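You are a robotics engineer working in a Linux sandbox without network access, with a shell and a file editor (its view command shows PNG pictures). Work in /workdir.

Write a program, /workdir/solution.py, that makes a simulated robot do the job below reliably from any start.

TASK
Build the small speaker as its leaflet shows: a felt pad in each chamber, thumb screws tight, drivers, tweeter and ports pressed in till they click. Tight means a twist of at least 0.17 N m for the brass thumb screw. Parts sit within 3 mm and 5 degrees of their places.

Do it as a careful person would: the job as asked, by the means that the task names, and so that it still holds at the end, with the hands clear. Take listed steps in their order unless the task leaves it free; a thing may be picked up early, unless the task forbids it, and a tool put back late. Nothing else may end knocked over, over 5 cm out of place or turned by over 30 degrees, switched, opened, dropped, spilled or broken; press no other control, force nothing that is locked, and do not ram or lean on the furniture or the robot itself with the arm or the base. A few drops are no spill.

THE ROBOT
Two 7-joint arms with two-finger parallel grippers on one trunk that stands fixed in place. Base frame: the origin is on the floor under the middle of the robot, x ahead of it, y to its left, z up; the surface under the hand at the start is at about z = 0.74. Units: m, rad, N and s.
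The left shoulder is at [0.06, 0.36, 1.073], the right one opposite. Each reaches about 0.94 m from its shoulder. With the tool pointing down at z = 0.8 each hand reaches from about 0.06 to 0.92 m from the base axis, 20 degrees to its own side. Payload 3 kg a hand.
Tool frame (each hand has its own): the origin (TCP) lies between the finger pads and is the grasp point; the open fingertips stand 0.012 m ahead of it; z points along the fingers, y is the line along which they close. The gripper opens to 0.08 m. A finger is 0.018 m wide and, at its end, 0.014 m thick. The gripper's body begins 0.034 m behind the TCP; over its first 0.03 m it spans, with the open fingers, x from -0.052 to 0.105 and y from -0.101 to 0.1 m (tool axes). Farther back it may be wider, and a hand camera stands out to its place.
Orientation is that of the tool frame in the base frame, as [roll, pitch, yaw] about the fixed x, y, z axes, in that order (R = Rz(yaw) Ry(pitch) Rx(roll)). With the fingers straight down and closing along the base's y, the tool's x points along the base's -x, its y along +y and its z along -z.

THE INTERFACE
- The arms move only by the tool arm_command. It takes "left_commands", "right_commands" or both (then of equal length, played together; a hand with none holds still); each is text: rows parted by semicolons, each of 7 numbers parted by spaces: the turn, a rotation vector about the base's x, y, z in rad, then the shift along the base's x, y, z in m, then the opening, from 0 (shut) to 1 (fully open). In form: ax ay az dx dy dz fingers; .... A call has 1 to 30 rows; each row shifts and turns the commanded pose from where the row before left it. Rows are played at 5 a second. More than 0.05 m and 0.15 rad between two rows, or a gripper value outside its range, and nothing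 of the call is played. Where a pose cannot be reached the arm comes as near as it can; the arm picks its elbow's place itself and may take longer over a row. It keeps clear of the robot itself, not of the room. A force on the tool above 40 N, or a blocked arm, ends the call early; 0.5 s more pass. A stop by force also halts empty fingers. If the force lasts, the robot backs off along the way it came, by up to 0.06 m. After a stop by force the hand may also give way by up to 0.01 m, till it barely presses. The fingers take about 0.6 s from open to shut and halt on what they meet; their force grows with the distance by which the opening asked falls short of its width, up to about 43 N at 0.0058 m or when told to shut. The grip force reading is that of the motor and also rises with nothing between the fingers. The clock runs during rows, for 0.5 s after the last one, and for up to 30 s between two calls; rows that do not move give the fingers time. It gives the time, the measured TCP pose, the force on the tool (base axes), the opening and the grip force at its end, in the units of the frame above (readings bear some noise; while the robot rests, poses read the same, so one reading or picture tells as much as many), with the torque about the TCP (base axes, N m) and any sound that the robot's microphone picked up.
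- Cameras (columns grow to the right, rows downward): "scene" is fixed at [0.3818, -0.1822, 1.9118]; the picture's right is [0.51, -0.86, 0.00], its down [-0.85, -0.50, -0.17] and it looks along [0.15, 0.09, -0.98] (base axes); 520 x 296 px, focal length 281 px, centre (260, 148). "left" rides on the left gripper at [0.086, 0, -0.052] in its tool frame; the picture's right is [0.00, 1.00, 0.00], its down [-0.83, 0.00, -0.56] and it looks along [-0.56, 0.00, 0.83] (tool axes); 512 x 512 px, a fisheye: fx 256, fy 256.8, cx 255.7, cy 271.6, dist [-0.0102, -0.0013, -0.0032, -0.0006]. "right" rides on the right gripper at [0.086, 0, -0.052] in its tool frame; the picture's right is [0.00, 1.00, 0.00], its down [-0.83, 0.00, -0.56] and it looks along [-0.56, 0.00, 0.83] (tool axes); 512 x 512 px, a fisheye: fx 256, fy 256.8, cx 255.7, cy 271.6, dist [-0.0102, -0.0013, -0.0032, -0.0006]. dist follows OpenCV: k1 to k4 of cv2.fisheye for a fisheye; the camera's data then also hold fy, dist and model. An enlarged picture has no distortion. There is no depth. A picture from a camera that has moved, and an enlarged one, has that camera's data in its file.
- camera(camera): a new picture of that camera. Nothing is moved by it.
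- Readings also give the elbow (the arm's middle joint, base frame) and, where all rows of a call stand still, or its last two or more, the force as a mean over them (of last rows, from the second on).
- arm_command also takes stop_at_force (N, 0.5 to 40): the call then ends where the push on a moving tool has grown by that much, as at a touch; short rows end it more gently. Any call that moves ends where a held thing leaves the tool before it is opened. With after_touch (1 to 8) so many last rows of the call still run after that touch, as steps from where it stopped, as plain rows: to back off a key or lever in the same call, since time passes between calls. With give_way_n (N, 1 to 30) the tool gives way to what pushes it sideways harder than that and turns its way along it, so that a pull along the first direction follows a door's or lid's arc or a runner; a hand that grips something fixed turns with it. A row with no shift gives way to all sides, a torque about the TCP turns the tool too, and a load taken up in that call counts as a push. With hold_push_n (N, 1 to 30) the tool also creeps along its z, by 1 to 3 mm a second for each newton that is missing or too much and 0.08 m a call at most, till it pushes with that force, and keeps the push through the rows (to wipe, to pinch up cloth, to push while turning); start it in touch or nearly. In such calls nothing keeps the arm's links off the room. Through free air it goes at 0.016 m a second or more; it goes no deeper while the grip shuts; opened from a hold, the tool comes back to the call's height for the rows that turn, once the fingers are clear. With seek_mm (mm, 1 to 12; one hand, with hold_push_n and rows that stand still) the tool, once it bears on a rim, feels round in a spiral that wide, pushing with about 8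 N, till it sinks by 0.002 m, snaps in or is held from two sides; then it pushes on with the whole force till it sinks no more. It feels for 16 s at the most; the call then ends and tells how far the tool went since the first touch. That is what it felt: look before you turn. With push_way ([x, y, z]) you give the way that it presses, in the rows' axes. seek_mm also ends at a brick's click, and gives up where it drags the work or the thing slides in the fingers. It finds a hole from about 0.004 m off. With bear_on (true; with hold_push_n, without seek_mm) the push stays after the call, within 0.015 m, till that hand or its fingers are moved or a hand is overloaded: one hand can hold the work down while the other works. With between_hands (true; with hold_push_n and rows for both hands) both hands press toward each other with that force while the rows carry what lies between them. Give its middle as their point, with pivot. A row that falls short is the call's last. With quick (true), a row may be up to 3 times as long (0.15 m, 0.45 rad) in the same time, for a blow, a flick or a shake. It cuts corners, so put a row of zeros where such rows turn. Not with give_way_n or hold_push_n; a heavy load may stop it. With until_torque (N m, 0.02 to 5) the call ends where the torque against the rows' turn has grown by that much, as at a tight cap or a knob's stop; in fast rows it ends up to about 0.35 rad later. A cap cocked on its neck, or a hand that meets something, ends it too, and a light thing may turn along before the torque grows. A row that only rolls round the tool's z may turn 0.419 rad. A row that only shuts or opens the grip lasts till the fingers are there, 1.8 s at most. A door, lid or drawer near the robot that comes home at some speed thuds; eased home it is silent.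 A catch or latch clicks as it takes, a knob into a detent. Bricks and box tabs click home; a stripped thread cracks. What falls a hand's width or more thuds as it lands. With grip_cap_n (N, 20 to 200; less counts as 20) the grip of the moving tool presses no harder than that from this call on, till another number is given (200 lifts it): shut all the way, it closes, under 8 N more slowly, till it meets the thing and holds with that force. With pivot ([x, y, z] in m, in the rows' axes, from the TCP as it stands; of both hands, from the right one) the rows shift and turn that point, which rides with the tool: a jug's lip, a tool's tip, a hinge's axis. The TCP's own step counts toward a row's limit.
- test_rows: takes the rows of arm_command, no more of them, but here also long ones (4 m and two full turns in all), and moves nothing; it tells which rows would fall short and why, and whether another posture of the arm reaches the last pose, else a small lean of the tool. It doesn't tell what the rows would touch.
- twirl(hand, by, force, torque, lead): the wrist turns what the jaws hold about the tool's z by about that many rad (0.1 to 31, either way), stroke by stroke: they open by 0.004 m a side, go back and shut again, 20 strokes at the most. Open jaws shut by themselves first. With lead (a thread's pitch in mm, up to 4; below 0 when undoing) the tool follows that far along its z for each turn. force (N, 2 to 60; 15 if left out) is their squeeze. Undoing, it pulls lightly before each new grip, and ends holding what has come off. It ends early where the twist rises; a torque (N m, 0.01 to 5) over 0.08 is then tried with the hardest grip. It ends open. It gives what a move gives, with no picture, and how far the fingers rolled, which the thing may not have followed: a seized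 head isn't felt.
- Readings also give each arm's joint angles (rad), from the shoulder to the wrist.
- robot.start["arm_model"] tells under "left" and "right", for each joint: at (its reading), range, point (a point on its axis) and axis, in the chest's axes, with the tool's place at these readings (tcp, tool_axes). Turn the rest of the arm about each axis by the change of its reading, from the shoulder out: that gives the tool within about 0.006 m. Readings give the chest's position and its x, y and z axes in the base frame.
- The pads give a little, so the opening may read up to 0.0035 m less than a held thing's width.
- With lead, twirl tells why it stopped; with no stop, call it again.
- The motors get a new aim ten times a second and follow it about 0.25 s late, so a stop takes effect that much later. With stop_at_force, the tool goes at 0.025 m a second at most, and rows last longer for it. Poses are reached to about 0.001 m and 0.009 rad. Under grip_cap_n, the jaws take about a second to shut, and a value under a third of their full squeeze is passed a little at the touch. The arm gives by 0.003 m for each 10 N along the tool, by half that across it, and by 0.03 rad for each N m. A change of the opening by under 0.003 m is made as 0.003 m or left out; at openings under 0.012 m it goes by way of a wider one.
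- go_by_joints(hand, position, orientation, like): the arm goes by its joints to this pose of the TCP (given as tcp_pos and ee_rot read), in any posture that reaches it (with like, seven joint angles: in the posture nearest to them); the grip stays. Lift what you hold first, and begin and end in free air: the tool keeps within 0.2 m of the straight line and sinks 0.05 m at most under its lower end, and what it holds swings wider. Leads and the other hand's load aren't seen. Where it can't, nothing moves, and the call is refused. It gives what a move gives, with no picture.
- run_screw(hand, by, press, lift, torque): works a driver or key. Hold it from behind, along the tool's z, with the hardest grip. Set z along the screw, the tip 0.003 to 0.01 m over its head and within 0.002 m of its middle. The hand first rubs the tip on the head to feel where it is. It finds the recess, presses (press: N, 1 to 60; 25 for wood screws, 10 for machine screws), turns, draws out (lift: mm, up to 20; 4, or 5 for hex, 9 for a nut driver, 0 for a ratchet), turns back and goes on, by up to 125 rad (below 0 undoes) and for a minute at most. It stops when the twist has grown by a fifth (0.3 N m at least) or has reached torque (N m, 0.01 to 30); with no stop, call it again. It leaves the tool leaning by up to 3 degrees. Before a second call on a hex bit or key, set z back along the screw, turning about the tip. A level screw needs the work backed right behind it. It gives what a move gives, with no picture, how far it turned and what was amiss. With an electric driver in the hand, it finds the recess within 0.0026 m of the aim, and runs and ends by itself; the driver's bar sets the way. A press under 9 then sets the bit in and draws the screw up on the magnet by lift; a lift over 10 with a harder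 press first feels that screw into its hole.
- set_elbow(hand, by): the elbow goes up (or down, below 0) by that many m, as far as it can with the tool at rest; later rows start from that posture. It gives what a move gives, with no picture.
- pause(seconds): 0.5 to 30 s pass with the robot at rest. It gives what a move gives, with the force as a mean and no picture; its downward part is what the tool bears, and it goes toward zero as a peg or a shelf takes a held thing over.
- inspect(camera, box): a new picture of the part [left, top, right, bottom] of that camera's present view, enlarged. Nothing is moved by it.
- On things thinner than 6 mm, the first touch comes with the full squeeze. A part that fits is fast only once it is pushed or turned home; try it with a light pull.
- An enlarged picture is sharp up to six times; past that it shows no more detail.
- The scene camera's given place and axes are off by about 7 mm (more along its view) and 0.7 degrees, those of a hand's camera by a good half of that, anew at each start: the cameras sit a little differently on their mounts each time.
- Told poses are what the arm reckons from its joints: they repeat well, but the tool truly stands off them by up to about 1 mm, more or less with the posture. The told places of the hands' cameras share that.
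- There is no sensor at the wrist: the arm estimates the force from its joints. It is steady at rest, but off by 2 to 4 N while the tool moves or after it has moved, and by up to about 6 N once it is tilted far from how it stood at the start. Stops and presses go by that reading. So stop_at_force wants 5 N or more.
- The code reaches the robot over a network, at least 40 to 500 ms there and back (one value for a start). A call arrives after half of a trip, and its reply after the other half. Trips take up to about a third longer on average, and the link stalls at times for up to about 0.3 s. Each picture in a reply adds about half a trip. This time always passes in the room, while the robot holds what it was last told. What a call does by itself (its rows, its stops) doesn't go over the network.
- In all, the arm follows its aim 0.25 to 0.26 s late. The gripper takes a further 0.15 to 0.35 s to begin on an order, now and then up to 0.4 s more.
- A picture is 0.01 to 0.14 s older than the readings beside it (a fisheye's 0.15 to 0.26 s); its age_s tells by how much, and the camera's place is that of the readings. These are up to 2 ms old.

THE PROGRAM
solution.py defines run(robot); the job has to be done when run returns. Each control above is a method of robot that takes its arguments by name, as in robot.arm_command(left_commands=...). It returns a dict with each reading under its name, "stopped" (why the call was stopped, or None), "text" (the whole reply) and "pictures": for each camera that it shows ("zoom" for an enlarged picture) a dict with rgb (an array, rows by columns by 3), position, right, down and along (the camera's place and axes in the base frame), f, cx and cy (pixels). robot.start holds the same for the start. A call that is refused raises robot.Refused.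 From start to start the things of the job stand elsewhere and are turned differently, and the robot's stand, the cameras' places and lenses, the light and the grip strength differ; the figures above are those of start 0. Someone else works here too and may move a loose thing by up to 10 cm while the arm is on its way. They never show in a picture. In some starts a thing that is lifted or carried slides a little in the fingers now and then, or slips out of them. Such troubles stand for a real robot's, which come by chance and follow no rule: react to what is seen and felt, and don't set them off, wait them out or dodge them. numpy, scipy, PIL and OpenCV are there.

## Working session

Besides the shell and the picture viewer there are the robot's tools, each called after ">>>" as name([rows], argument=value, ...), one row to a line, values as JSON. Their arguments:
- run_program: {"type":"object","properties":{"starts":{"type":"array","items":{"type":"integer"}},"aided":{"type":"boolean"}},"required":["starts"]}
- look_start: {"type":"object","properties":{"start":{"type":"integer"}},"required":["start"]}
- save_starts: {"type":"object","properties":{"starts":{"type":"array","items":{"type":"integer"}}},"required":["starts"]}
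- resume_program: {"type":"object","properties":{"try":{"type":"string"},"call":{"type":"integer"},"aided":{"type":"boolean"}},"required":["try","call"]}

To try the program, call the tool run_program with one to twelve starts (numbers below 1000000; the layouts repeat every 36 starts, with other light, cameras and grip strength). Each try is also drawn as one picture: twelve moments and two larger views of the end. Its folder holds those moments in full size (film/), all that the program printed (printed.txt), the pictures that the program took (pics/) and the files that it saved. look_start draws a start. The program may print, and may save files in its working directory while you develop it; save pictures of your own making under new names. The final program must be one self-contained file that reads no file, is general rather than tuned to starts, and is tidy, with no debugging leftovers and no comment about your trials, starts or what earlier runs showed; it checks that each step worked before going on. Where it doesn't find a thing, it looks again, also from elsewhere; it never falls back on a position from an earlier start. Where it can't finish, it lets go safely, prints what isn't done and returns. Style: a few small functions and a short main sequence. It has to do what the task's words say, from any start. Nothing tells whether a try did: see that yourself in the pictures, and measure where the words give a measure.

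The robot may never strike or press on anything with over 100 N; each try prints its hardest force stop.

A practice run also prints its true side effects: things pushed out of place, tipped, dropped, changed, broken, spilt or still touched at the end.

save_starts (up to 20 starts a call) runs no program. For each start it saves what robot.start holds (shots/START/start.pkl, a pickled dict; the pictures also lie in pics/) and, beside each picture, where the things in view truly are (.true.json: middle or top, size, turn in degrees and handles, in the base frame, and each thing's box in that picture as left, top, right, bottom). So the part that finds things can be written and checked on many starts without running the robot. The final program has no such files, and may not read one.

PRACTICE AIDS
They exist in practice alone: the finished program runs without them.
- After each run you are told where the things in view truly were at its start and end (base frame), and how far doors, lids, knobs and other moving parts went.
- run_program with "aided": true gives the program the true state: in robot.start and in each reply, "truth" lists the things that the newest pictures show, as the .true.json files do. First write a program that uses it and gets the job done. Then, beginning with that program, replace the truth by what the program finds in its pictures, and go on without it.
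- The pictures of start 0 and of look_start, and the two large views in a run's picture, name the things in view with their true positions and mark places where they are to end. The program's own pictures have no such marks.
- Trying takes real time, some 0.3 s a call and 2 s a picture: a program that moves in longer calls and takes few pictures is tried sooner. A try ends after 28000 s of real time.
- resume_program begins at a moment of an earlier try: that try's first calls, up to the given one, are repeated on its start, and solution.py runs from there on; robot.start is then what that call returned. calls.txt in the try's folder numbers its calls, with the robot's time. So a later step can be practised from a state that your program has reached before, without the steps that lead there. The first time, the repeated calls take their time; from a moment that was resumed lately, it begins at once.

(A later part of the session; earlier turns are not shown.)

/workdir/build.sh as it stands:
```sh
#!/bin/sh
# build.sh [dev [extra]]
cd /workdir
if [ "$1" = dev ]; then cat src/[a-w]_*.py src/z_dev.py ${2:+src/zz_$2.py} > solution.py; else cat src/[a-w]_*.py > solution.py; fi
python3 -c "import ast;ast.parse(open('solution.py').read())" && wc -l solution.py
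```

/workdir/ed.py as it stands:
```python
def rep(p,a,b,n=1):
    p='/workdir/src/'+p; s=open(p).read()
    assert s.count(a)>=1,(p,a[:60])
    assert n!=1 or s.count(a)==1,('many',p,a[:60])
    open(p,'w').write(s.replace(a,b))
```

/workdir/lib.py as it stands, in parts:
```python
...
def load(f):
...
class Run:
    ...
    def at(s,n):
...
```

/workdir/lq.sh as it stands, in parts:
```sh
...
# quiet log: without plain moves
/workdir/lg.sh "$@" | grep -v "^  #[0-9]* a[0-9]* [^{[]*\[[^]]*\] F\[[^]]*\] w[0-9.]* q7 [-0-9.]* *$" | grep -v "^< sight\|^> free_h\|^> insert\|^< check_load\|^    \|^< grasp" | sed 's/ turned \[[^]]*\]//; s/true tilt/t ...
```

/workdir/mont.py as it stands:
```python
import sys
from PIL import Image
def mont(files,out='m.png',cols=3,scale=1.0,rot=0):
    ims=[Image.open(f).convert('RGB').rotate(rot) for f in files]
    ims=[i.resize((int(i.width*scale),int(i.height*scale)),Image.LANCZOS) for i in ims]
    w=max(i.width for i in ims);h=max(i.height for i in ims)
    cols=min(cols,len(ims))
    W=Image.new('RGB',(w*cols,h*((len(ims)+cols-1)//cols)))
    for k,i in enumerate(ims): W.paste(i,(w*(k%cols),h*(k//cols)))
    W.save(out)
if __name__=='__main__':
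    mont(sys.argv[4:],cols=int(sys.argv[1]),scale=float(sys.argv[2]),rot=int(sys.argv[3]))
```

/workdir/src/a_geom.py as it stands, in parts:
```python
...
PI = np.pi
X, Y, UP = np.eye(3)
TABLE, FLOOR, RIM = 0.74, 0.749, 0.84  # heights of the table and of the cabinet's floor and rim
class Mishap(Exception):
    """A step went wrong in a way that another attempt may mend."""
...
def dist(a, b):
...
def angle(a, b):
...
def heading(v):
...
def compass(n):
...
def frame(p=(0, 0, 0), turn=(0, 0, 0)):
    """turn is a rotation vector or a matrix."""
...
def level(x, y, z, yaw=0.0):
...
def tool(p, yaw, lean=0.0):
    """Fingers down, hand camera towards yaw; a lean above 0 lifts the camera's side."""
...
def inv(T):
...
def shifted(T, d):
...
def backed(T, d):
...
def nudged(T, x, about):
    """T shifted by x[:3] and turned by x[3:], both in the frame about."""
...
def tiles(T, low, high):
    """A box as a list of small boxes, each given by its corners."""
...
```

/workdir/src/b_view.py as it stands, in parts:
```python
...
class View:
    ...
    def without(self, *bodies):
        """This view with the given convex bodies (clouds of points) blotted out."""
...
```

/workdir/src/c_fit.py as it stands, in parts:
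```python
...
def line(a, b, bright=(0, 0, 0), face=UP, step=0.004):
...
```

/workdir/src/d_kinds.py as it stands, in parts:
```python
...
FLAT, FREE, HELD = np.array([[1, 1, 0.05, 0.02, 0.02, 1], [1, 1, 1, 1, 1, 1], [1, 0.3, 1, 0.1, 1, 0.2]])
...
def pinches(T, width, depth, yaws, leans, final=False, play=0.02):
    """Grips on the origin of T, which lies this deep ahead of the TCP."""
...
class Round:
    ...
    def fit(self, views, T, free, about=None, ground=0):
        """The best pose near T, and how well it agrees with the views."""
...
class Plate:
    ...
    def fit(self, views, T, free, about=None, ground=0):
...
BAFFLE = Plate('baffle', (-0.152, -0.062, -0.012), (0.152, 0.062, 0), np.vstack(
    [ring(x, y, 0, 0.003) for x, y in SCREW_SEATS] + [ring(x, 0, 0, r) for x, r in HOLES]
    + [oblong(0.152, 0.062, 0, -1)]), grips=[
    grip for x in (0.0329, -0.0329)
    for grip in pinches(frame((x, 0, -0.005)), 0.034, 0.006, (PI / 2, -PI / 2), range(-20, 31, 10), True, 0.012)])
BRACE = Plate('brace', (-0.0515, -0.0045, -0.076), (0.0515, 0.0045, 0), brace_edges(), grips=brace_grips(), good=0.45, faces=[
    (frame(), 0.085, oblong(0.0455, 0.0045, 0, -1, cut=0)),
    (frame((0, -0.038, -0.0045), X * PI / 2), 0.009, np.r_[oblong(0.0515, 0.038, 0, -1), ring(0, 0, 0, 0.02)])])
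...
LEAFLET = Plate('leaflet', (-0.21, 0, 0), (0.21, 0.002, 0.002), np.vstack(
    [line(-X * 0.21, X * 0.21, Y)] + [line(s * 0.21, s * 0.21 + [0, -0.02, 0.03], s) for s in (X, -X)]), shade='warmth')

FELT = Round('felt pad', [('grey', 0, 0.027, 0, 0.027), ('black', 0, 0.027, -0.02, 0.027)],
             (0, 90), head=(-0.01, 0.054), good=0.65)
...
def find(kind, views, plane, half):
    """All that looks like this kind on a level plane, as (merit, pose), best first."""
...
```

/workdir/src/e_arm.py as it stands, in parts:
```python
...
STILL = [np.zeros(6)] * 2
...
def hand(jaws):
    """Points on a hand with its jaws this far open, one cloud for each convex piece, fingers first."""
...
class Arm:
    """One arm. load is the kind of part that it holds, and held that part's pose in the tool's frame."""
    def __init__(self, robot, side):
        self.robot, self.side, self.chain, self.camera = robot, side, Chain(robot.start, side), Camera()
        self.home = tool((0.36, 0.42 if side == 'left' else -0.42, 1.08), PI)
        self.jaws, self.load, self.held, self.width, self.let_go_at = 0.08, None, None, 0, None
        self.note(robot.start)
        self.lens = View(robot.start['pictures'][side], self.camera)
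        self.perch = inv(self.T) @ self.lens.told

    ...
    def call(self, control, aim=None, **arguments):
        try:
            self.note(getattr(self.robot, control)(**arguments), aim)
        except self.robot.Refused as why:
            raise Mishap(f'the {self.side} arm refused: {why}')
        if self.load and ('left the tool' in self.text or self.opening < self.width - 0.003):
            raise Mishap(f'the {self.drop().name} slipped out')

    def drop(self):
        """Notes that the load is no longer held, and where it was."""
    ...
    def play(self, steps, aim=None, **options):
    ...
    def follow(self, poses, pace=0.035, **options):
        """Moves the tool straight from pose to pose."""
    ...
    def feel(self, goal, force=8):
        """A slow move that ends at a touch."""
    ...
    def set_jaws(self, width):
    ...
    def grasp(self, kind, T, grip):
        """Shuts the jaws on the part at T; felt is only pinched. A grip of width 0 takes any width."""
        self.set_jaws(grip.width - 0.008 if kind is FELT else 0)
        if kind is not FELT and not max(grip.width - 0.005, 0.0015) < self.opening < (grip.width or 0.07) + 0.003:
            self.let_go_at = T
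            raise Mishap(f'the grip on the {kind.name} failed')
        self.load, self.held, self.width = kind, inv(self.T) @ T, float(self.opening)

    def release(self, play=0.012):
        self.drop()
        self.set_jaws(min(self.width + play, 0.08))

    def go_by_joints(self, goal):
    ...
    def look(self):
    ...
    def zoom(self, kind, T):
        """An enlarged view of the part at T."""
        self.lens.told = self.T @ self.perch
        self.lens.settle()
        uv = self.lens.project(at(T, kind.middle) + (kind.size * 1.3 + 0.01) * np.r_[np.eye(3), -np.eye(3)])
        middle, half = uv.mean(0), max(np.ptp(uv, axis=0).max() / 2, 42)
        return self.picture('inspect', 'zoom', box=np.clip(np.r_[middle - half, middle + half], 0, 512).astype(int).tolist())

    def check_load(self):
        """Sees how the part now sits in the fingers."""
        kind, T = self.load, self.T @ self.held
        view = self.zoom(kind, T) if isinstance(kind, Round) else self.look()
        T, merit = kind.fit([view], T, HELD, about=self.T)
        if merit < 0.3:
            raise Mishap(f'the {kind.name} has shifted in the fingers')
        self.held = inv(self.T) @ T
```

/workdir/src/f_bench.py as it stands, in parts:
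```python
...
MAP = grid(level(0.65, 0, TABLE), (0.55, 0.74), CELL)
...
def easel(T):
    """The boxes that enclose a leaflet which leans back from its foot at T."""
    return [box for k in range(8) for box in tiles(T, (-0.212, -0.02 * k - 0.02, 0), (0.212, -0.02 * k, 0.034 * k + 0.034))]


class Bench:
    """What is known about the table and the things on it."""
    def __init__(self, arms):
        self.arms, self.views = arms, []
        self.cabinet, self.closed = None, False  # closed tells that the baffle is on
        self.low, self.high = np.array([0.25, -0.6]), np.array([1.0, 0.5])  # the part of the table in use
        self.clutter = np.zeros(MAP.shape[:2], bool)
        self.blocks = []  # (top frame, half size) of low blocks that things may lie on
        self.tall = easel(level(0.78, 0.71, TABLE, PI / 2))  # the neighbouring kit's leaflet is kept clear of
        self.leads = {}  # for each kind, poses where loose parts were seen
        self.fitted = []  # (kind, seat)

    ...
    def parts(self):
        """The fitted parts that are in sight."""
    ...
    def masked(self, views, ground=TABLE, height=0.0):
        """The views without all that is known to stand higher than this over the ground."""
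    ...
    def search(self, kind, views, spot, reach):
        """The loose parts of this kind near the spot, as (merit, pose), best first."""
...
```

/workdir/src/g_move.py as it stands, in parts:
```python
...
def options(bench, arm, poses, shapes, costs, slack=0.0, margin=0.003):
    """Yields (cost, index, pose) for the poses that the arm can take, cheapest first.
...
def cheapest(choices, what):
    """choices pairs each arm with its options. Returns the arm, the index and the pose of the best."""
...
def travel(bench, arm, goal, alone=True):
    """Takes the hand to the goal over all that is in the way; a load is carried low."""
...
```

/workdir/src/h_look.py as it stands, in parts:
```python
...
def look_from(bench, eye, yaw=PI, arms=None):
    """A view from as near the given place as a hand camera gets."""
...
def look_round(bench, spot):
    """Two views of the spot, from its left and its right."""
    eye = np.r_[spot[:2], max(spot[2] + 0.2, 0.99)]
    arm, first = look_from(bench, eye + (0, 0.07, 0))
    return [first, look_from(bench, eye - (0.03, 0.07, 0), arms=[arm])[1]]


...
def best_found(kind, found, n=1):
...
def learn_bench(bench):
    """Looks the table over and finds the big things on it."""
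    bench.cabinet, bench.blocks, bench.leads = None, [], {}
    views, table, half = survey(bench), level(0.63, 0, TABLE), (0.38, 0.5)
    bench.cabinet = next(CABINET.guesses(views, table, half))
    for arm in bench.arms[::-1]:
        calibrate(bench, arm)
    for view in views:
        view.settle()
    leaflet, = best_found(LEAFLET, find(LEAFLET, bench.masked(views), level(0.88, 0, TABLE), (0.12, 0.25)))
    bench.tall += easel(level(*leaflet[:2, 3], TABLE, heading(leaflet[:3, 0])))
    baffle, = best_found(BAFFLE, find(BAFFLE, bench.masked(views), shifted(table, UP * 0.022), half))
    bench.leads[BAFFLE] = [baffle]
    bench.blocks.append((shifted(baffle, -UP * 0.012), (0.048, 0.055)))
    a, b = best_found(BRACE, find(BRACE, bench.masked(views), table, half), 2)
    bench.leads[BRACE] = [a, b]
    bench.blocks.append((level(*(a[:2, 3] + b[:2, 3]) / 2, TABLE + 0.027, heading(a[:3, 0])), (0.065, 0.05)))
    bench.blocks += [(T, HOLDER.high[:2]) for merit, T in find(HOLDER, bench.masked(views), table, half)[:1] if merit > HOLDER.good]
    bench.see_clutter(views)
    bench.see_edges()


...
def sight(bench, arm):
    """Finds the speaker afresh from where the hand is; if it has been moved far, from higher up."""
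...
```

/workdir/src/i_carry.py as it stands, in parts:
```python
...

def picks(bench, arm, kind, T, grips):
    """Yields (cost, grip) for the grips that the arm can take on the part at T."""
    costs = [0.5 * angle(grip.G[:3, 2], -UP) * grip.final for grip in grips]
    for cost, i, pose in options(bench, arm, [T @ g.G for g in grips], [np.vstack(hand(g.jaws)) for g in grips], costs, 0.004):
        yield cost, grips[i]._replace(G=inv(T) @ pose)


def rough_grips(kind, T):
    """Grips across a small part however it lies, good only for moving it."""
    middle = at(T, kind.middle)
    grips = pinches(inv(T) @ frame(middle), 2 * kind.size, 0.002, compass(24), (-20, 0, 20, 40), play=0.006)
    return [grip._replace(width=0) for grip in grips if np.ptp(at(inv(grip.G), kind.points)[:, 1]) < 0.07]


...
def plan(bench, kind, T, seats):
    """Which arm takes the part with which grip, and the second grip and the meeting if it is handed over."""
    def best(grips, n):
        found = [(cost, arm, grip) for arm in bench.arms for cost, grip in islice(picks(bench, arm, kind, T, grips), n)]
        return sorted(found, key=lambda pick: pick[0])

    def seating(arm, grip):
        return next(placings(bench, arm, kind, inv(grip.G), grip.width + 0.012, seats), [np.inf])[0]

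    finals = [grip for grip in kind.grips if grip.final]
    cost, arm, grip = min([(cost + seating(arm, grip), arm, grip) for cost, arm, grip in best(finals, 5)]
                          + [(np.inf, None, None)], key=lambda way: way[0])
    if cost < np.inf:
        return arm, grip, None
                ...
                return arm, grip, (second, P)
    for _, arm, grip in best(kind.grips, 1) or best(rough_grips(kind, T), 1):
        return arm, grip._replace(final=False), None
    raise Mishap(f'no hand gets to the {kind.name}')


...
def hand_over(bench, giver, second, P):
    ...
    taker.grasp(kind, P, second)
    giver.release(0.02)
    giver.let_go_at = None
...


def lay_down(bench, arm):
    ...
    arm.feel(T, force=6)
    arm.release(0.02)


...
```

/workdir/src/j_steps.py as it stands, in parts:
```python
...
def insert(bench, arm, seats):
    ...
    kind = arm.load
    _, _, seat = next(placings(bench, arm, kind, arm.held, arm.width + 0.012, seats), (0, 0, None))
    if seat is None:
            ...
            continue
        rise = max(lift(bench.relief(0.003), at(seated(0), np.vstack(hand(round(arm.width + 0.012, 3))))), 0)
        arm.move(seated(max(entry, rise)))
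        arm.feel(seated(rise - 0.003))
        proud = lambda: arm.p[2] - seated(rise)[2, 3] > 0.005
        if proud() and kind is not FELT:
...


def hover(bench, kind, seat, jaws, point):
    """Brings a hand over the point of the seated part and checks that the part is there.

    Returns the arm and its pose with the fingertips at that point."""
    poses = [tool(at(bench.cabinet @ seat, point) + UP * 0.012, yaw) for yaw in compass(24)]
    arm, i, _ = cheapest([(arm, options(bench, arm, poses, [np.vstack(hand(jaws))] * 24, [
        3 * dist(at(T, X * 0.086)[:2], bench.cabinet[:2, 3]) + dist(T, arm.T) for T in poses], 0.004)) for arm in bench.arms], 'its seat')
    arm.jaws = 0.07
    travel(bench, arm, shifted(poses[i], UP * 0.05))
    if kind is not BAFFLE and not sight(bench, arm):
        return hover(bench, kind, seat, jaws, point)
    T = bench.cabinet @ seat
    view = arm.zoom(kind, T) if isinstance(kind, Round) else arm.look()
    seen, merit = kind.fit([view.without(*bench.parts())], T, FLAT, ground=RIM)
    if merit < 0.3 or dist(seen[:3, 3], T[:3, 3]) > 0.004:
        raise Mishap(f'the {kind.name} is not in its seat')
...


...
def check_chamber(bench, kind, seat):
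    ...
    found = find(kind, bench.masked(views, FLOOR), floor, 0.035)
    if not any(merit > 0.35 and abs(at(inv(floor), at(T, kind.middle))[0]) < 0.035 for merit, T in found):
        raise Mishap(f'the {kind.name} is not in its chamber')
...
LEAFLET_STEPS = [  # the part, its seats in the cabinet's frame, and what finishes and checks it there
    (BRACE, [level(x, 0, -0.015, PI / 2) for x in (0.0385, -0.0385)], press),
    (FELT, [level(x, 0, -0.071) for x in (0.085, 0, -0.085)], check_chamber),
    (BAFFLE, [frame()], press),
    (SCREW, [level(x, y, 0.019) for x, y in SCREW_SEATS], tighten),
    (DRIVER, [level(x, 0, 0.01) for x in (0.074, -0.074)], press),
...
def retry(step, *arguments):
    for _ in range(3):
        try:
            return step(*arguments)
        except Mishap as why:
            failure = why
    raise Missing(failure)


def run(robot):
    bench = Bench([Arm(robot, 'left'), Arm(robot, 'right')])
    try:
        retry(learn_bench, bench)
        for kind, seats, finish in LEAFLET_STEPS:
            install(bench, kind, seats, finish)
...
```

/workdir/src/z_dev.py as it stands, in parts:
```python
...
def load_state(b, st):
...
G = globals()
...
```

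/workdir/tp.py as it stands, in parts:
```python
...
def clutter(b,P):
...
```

```bash
cd /workdir; python3 - <<'E'
from ed import rep
rep('d_kinds.py',"""    [line(-X * 0.21, X * 0.21, Y)] + [line(s * 0.21, s * 0.21 + [0, -0.02, 0.03], s) for s in (X, -X)]), shade='warmth')""",
"""    [line(-X * 0.21, X * 0.21, Y, step=0.008)] + [line(s * 0.21, s * 0.21 + [0, -0.05, 0.1], s) for s in (X, -X)]),
    good=0.45, shade='warmth')""")
rep('f_bench.py',"""    return [box for k in range(8) for box in tiles(T, (-0.212, -0.02 * k - 0.02, 0), (0.212, -0.02 * k, 0.034 * k + 0.034))]""",
"""    depths = np.r_[0:0.06:0.01, 0.06:0.13:0.02, 0.2]
    return [box for a, b in zip(depths, depths[1:]) for box in tiles(T, (-0.212, -b, 0), (0.212, -a, min(2.05 * b, 0.28)))]""")
rep('f_bench.py',"""        self.tall = easel(level(0.78, 0.71, TABLE, PI / 2))  # the neighbouring kit's leaflet is kept clear of
""","""        self.tall = []  # boxes round the leaflets
""")
rep('h_look.py',"""    leaflet, = best_found(LEAFLET, find(LEAFLET, bench.masked(views), level(0.88, 0, TABLE), (0.12, 0.25)))
    bench.tall += easel(level(*leaflet[:2, 3], TABLE, heading(leaflet[:3, 0])))
""","""    for y in (0, 0.7):  # this kit's leaflet and its neighbour's
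        leaflet, = best_found(LEAFLET, find(LEAFLET, bench.masked(views), level(0.86, y, TABLE), (0.12, 0.25)))
        bench.tall += easel(level(*leaflet[:2, 3], TABLE, heading(leaflet[:3, 0])))
""")
rep('h_look.py',"bench.cabinet, bench.blocks, bench.leads = None, [], {}","bench.cabinet, bench.blocks, bench.tall, bench.leads = None, [], [], {}")
rep('h_look.py','''    """Two views of the spot, from its left and its right."""
    eye = np.r_[spot[:2], max(spot[2] + 0.2, 0.99)]
    arm, first = look_from(bench, eye + (0, 0.07, 0))
    return [first, look_from(bench, eye - (0.03, 0.07, 0), arms=[arm])[1]]''','''    """Three views of the spot from different sides."""
    eye = np.r_[spot[:2], max(spot[2] + 0.2, 0.99)]
    arm, first = look_from(bench, eye - (0.1, 0, 0))
    return [first] + [look_from(bench, eye + (0.01, y, 0), arms=[arm])[1] for y in (0.07, -0.07)]''')
rep('i_carry.py',"""    costs = [0.5 * angle(grip.G[:3, 2], -UP) * grip.final for grip in grips]
""","""    grips = grips + [grip._replace(jaws=grip.width + 0.009) for grip in grips if grip.width]
    costs = [0.5 * angle(grip.G[:3, 2], -UP) * grip.final + (grip.jaws < grip.width + 0.01) for grip in grips]
""")
rep('i_carry.py',"""    raise Mishap(f'no hand gets to the {kind.name}')
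""","""    bench.leads[kind].append(T)
    raise Mishap(f'no hand gets to the {kind.name}')
""")
E
cat > src/zz_felt.py <<'E'
def dev_run(robot):
    bench = Bench([Arm(robot, 'left'), Arm(robot, 'right')])
    load_state(bench, pickle.load(open('/workdir/runs/015_start12/state_35.pkl', 'rb')))
    for p, ws in (((0.391, 0.268, 0.76), (0.046, 0.04, 0.034)), ((0.678, 0.282, 0.76), (None,))):
        T = frame(p); bench.clutter[np.linalg.norm(MAP[..., :2] - T[:2, 3], axis=2) < 0.04] = False
        arm, grip, _ = plan(bench, FELT, T, LEAFLET_STEPS[1][1])
        for w in ws:
            arm.jaws = grip.jaws
            travel(bench, arm, backed(T @ grip.G, 0.03)); arm.feel(T @ grip.G)
            if w: arm.set_jaws(w)
            else:
                arm.jaws = 0; arm.play(STILL * 3, arm.aim, grip_cap_n=20)
            arm.play(STILL, arm.aim)
            arm.follow([shifted(arm.aim, UP * 0.04)]); arm.zoom(FELT, shifted(T, UP * 0.04))
            arm.follow([shifted(arm.aim, -UP * 0.039)]); arm.set_jaws(0.074); arm.follow([shifted(arm.aim, UP * 0.04)]); arm.zoom(FELT, T)
E
./build.sh dev felt
```

```text
1464 solution.py
```

>>> run_program(starts=[12], aided=true)

```text
start 12: the program ran to its end; ended at 90 s after 42 calls; force stops 0; side effects: none; picture: runs/016_start12/film.png
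truly, at the start (base frame, m): small speaker cabinet middle [0.589, 0.039, 0.79], turned -90.0 degrees; window brace middle [0.539, 0.319, 0.787], turned -89.0 degrees; window brace middle [0.591, 0.32, 0.787], turned -89.0 degrees; felt pad middle [0.39, 0.27, 0.75], turned -46.0 degrees; felt pad middle [0.781, 0.372, 0.75], turned -97.0 degrees; felt pad middle [0.677, 0.284, 0.75], turned 49.0 degrees; small baffle middle [0.749, -0.001, 0.768], turned -86.0 degrees; brass thumb screw middle [0.563, -0.246, 0.751], turned -53.0 degrees; brass thumb screw middle [0.548, -0.449, 0.751], turned -33.0 degrees; brass thumb screw middle [0.42, -0.126, 0.751], turned 107.0 degrees; brass thumb screw middle [0.42, -0.322, 0.751], turned 99.0 degrees; cone driver middle [0.447, -0.03, 0.762], turned 123.0 degrees; cone driver middle [0.327, -0.226, 0.762], turned 126.0 degrees; dome tweeter middle [0.856, -0.355, 0.753], turned 155.0 degrees; port tube middle [0.938, -0.225, 0.755], turned 105.0 degrees; port tube middle [0.472, -0.399, 0.755], turned -146.0 degrees
truly, at the end (base frame, m): small speaker cabinet middle [0.589, 0.039, 0.79], turned -90.0 degrees; window brace middle [0.539, 0.319, 0.787], turned -89.0 degrees; window brace middle [0.591, 0.32, 0.787], turned -89.0 degrees; felt pad middle [0.391, 0.267, 0.75], turned -45.0 degrees; felt pad middle [0.781, 0.372, 0.75], turned -97.0 degrees; felt pad middle [0.675, 0.28, 0.75], turned 42.0 degrees; small baffle middle [0.749, -0.001, 0.768], turned -86.0 degrees; brass thumb screw middle [0.563, -0.246, 0.751], turned -53.0 degrees; brass thumb screw middle [0.548, -0.449, 0.751], turned -33.0 degrees; brass thumb screw middle [0.42, -0.126, 0.751], turned 107.0 degrees; brass thumb screw middle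 [0.42, -0.322, 0.751], turned 99.0 degrees; cone driver middle [0.447, -0.03, 0.762], turned 123.0 degrees; cone driver middle [0.327, -0.226, 0.762], turned 126.0 degrees; dome tweeter middle [0.856, -0.355, 0.753], turned 155.0 degrees; port tube middle [0.938, -0.225, 0.755], turned 105.0 degrees; port tube middle [0.472, -0.399, 0.755], turned -146.0 degrees
```

```bash
cd /workdir; sed 's/ || \[[^]]*\] || rot\[[^]]*\]//' runs/016_start12/log.txt | cut -c1-210 | grep -v inspect | sed -n '4,50p' | sed 's/ F\[[^]]*\]//; s/ q7 [-0-9.]*//; s/ M\[.*//'; python3 mont.py 4 0.8 0 $(ls runs/016_start12/pics/*.png | grep -v 000_)
```

```text
  #3 arm_c8 t12.9 L p[0.3911,0.2675,0.7557] w0.0739 {'stop_at_force': 8}  g0.1
  #4 arm_c2 t14.8 L p[0.3911,0.2676,0.7558] w0.047   g3.4
  #5 arm_c2 t16.2 L p[0.3911,0.2676,0.7558] w0.047   g3.1
  #6 arm_c3 t17.8 L p[0.3911,0.2675,0.7961] w0.047   g3.6
  #8 arm_c3 t20.6 L p[0.391,0.2676,0.7566] w0.047   g3.7
  #9 arm_c2 t22.5 L p[0.391,0.2676,0.7567] w0.0739   g0.1
  #10 arm_c3 t24.1 L p[0.391,0.2676,0.7971] w0.0739   g0.0
  #12 arm_c10 t28.6 L p[0.3913,0.2675,0.7862] w0.0739   g0.1
  #13 arm_c8 t31.2 L p[0.3911,0.2681,0.7557] w0.0739 {'stop_at_force': 8}  g0.1
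  #14 arm_c2 t33.6 L p[0.3912,0.268,0.7562] w0.0416   g8.6
  #15 arm_c2 t35.0 L p[0.3912,0.268,0.7562] w0.0416   g8.9
  #16 arm_c3 t36.6 L p[0.3911,0.2677,0.7959] w0.0416   g8.4
  #18 arm_c3 t39.4 L p[0.3913,0.2675,0.7566] w0.0416   g8.9
  #19 arm_c2 t41.3 L p[0.3913,0.2675,0.7568] w0.0736   g0.1
  #20 arm_c3 t42.9 L p[0.3913,0.2679,0.7971] w0.0736   g0.2
  #22 arm_c10 t47.2 L p[0.3905,0.2679,0.786] w0.0736   g0.0
  #23 arm_c8 t49.8 L p[0.3911,0.2671,0.7563] w0.0736 {'stop_at_force': 8}  g0.1
  #24 arm_c2 t52.3 L p[0.3914,0.2672,0.7574] w0.0374   g19.4
  #25 arm_c2 t53.7 L p[0.3915,0.2672,0.7574] w0.0374   g18.6
  #26 arm_c3 t55.4 L p[0.3914,0.2674,0.7961] w0.0374   g19.3
  #28 arm_c3 t58.0 L p[0.3915,0.2677,0.7574] w0.0374   g19.0
  #29 arm_c2 t59.9 L p[0.3914,0.2677,0.7574] w0.0742   g0.1
  #30 arm_c3 t61.7 L p[0.3912,0.2676,0.7973] w0.0742   g0.0
< plan 1s left final True w 0.054 lean 0 cam 15
  #32 arm_c30 t70.8 L p[0.679,0.2819,0.8472] w0.0742   g0.0
  #33 arm_c3 t72.3 L p[0.6789,0.2814,0.7867] w0.0742   g0.0
  #34 arm_c8 t75.0 L p[0.6787,0.2814,0.7564] w0.0742 {'stop_at_force': 8}  g0.0
  #35 arm_c6 t78.9 L p[0.6789,0.2813,0.7574] w0.0381 {'grip_cap_n': 20}  g17.2
  #36 arm_c2 t80.3 L p[0.6789,0.2813,0.7574] w0.0378   g17.4
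  #37 arm_c3 t82.0 L p[0.6784,0.2812,0.7957] w0.0378   g17.7
  #39 arm_c3 t84.7 L p[0.6782,0.2814,0.7577] w0.0378   g17.4
  #40 arm_c2 t86.5 L p[0.6782,0.2815,0.7577] w0.0739   g0.1
  #41 arm_c3 t88.2 L p[0.6784,0.282,0.7971] w0.0739   g0.0
```

View /workdir/m.png

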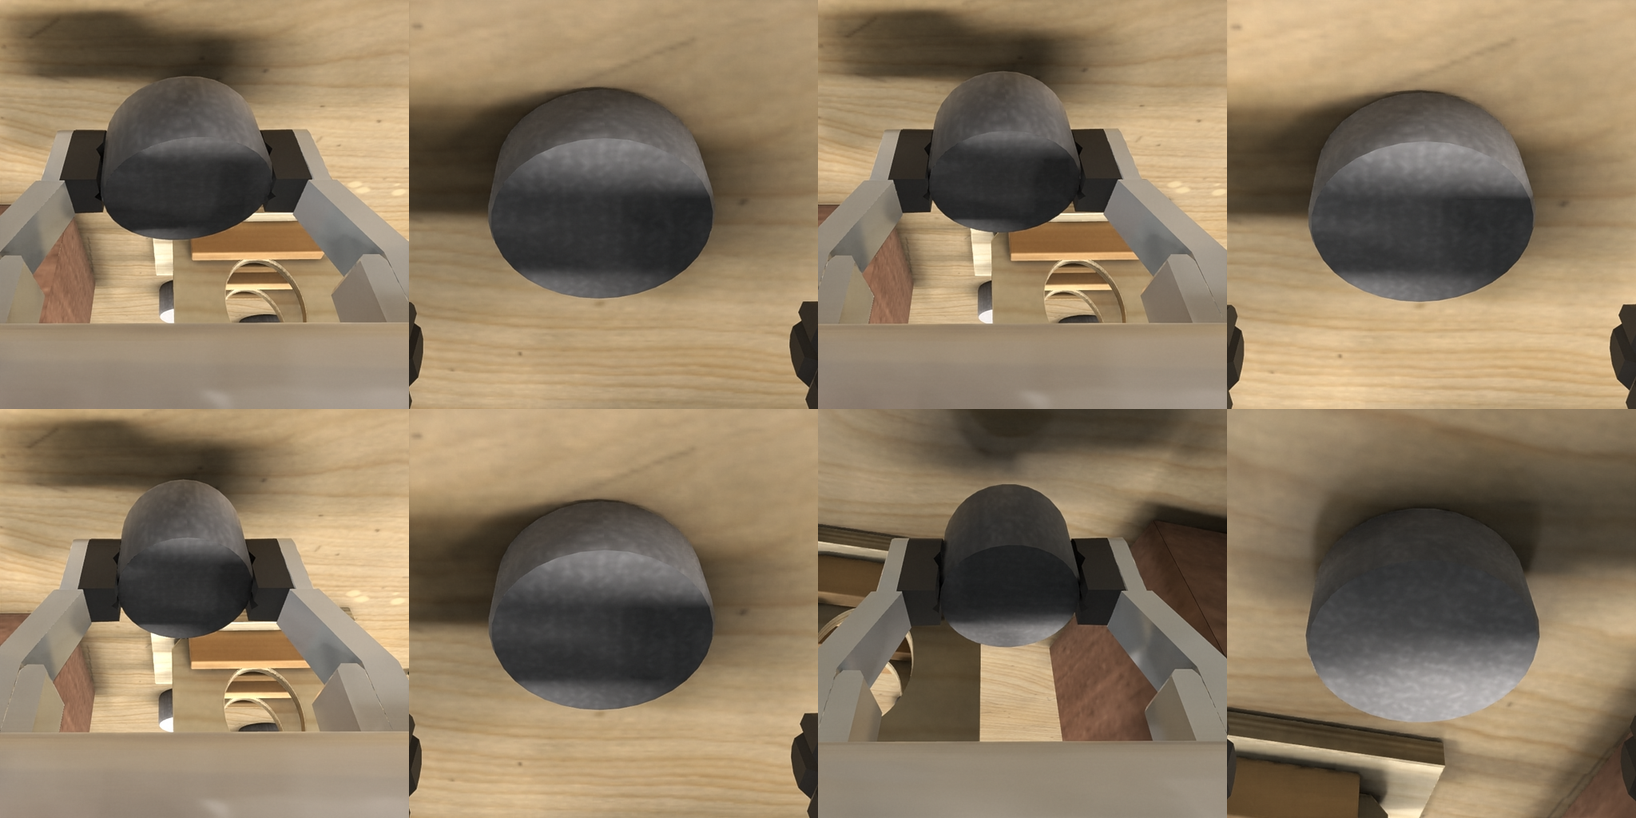

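```bash
cd /workdir; python3 - <<'E'
from ed import rep
rep('e_arm.py','''        """Shuts the jaws on the part at T; felt is only pinched. A grip of width 0 takes any width."""
        self.set_jaws(grip.width - 0.008 if kind is FELT else 0)
        if kind is not FELT and not max(grip.width - 0.005, 0.0015) < self.opening < (grip.width or 0.07) + 0.003:
''','''        """Shuts the jaws on the part at T, on felt only part of the way. A grip of width 0 takes any width."""
        self.set_jaws(0.6 * grip.width if kind is FELT else 0)
        least = self.jaws + 0.002 if kind is FELT else max(grip.width - 0.005, 0.0015)
        if not least < self.opening < (grip.width or 0.07) + 0.003:
''')
rep('e_arm.py',"""        self.load, self.held, self.width = kind, inv(self.T) @ T, float(self.opening)
""","""        self.load, self.held, self.width = kind, inv(self.T) @ T, float(self.opening)
        self.loose = min((grip.width or grip.jaws) + 0.01, 0.08)
""")
rep('e_arm.py',"""    def release(self, play=0.012):
        self.drop()
        self.set_jaws(min(self.width + play, 0.08))
""","""    def release(self, more=0.0):
        self.drop()
        self.set_jaws(min(self.loose + more, 0.08))
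""")
rep('e_arm.py',"""        self.jaws, self.load, self.held, self.width, self.let_go_at = 0.08, None, None, 0, None
""","""        self.jaws, self.width, self.loose = 0.08, 0, 0.08  # openings: as asked, on the load, and to let it go
        self.load, self.held, self.let_go_at = None, None, None
""")
rep('e_arm.py',"""        if self.load and ('left the tool' in self.text or self.opening < self.width - 0.003):""",
"""        if self.load and self.opening < max(self.width - 0.008, self.jaws + 0.002):""")
rep('e_arm.py','''        kind, T = self.load, self.T @ self.held
        view = self.zoom(kind, T) if isinstance(kind, Round) else self.look()
        T, merit = kind.fit([view], T, HELD, about=self.T)
        if merit < 0.3:
''','''        kind, T = self.load, self.T @ self.held
        if kind is FELT:
            return
        view = self.zoom(kind, T)
        slides = [0 * HELD] + [way * size * np.eye(6)[k] for k, size in ((0, 0.006), (2, 0.006), (4, 0.2)) for way in (1, -1)]
        fits = [kind.fit([view], nudged(T, slide, self.T), HELD, about=self.T) for slide in slides]
        T, merit = max(fits, key=lambda fit: fit[1] + 0.06 * (fit is fits[0]))
        if merit < 0.3:
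''')
rep('e_arm.py','''        """An enlarged view of the part at T."""
''','''        """A view of the part at T, enlarged if it is a small one."""
        if isinstance(kind, Plate):
            return self.look()
''')
rep('i_carry.py',"    view = arm.zoom(kind, T) if isinstance(kind, Round) else arm.look()\n","    view = arm.zoom(kind, T)\n")
rep('i_carry.py',"giver.release(0.02)","giver.release(0.01)")
rep('i_carry.py',"arm.release(0.02)","arm.release(0.01)")
rep('i_carry.py',"grip.width + 0.012, seats","grip.width + 0.01, seats")
rep('i_carry.py','''def picks(bench, arm, kind, T, grips):
    """Yields (cost, grip) for the grips that the arm can take on the part at T."""
''','''def picks(bench, arm, T, grips, slack):
    """Yields (cost, grip) for the grips that the arm can take on the part at T, raised by up to slack."""
''')
rep('i_carry.py',"for g in grips], costs, 0.004):","for g in grips], costs, slack):")
rep('i_carry.py','''    middle = at(T, kind.middle)
    grips = pinches(inv(T) @ frame(middle), 2 * kind.size, 0.002, compass(24), (-20, 0, 20, 40), play=0.006)
    return [grip._replace(width=0) for grip in grips if np.ptp(at(inv(grip.G), kind.points)[:, 1]) < 0.07]
''','''    grips = [grip for point in (kind.middle, -UP * 0.005)
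             for grip in pinches(inv(T) @ frame(at(T, point)), 0, 0.002, compass(24), range(-60, 61, 15))]
    widths = [2 * np.abs(at(inv(grip.G), kind.points)[:, 1]).max() for grip in grips]
    return [grip._replace(jaws=round(width + 0.01, 3)) for grip, width in zip(grips, widths) if width < 0.07]
''')
rep('i_carry.py','''    def best(grips, n):
        found = [(cost, arm, grip) for arm in bench.arms for cost, grip in islice(picks(bench, arm, kind, T, grips), n)]''',
'''    def best(grips, n, slack=0.004):
        found = [(cost, arm, grip) for arm in bench.arms for cost, grip in islice(picks(bench, arm, T, grips, slack), n)]''')
rep('i_carry.py',"best(rough_grips(kind, T), 1):","best(rough_grips(kind, T), 1, np.ptp(at(T, kind.points)[:, 2]) / 2 + 0.004):")
rep('j_steps.py',"arm.held, arm.width + 0.012, seats)","arm.held, arm.loose, seats)")
rep('j_steps.py',"hand(round(arm.width + 0.012, 3))","hand(round(arm.loose, 3))")
rep('j_steps.py',"seated(rise)[2, 3] > 0.005","seated(rise)[2, 3] > max(0.005, 0.2 * entry)")
rep('j_steps.py','''    poses = [tool(at(bench.cabinet @ seat, point) + UP * 0.012, yaw) for yaw in compass(24)]
    arm, i, _ = cheapest([(arm, options(bench, arm, poses, [np.vstack(hand(jaws))] * 24, [
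        3 * dist(at(T, X * 0.086)[:2], bench.cabinet[:2, 3]) + dist(T, arm.T) for T in poses], 0.004)) for arm in bench.arms], 'its seat')
    arm.jaws = 0.07
    travel(bench, arm, shifted(poses[i], UP * 0.05))
    if kind is not BAFFLE and not sight(bench, arm):
        return hover(bench, kind, seat, jaws, point)
    T = bench.cabinet @ seat
    view = arm.zoom(kind, T) if isinstance(kind, Round) else arm.look()
    seen, merit = kind.fit([view.without(*bench.parts())], T, FLAT, ground=RIM)
''','''    for _ in range(3):
        poses = [tool(at(bench.cabinet @ seat, point) + UP * 0.012, yaw) for yaw in compass(24)]
        costs = lambda arm: [3 * dist(at(T, X * 0.086)[:2], bench.cabinet[:2, 3]) + dist(T, arm.T) for T in poses]
        arm, i, _ = cheapest([(arm, options(bench, arm, poses, [np.vstack(hand(jaws))] * 24, costs(arm), 0.004))
                              for arm in bench.arms], f'the seat of the {kind.name}')
        arm.jaws = 0.07
        travel(bench, arm, shifted(poses[i], UP * 0.05))
        if kind is BAFFLE or sight(bench, arm):
            break
    T = bench.cabinet @ seat
    free = FLAT * [0.01 if kind is BRACE else 1, 1, 1, 1, 1, 1]
    seen, merit = kind.fit([arm.zoom(kind, T).without(*bench.parts())], T, free, about=T, ground=RIM)
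''')
rep('j_steps.py',"if not any(merit > 0.35 and abs(","if not any(merit > 0.35 and T[2, 2] > 0.9 and abs(")
E
cat > t27.py <<'E'
from lib import *
for s,calls,spot in ((3,(38,40),(0.54,0.347)),(10,(60,62),(0.48,0.02)),(12,(81,83),(0.46,-0.24)),(12,(38,40),(0.59,0.317))):
    r=Run(15,s); b=r.at(calls[0]); 
    if b.leads[BRACE]: b.leads[BRACE].pop(0)
    V=[r.view(min(k for k in r.files if k>=n)) for n in calls]
    t0=time.time(); F=b.search(BRACE,V,np.r_[spot,0.787],0.13)
    print(s,round(time.time()-t0),' | '.join(f"{m:.2f} {at(T,BRACE.middle).round(3)} t{np.degrees(angle(T[:3,2],UP)):.0f}" for m,T in F[:4]))
for s,calls,spot in ((12,(186,188),(0.39,0.27)),(12,(234,236),(0.688,0.113)),(12,(265,267),(0.68,0.28))):
    r=Run(15,s); b=r.at(calls[0]); 
    V=[r.view(min(k for k in r.files if k>=n)) for n in calls]
    t0=time.time(); F=b.search(FELT,V,np.r_[spot,0.75],0.13)
    print(s,round(time.time()-t0),' | '.join(f"{m:.2f} {at(T,FELT.middle).round(3)} t{np.degrees(angle(T[:3,2],UP)):.0f}" for m,T in F[:4]))
E
python3 t27.py
```

```text
3 5 0.57 [0.54  0.346 0.788] t0 | 0.56 [0.497 0.354 0.745] t90 | 0.40 [0.486 0.306 0.785] t0 | 0.39 [0.544 0.368 0.815] t0
10 6 0.67 [0.481 0.019 0.787] t0 | 0.58 [ 0.373 -0.063  0.871] t0 | 0.55 [0.451 0.143 0.787] t0 | 0.47 [ 0.438 -0.05   0.887] t1
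12 5 0.59 [ 0.455 -0.235  0.778] t1 | 0.51 [0.638 0.192 0.829] t90 | 0.51 [ 0.567 -0.085  0.843] t90 | 0.43 [ 0.659 -0.083  0.831] t90
12 6 0.71 [0.592 0.318 0.788] t0 | 0.55 [0.558 0.302 0.772] t90 | 0.52 [0.552 0.33  0.744] t90 | 0.45 [0.57  0.172 0.873] t0
12 1 0.92 [0.392 0.267 0.75 ] t0 | 0.80 [0.682 0.161 0.867] t90 | 0.55 [0.698 0.155 0.854] t8 | 0.23 [0.657 0.198 0.862] t54
12 6 0.70 [0.591 0.095 0.852] t90 | 0.66 [0.598 0.038 0.867] t90 | 0.66 [0.612 0.135 0.852] t90 | 0.40 [0.722 0.066 0.802] t90
12 1 0.86 [0.764 0.354 0.767] t90 | 0.85 [0.768 0.372 0.75 ] t0 | 0.30 [0.608 0.034 0.85 ] t0 | 0.28 [0.65  0.133 0.767] t90
```

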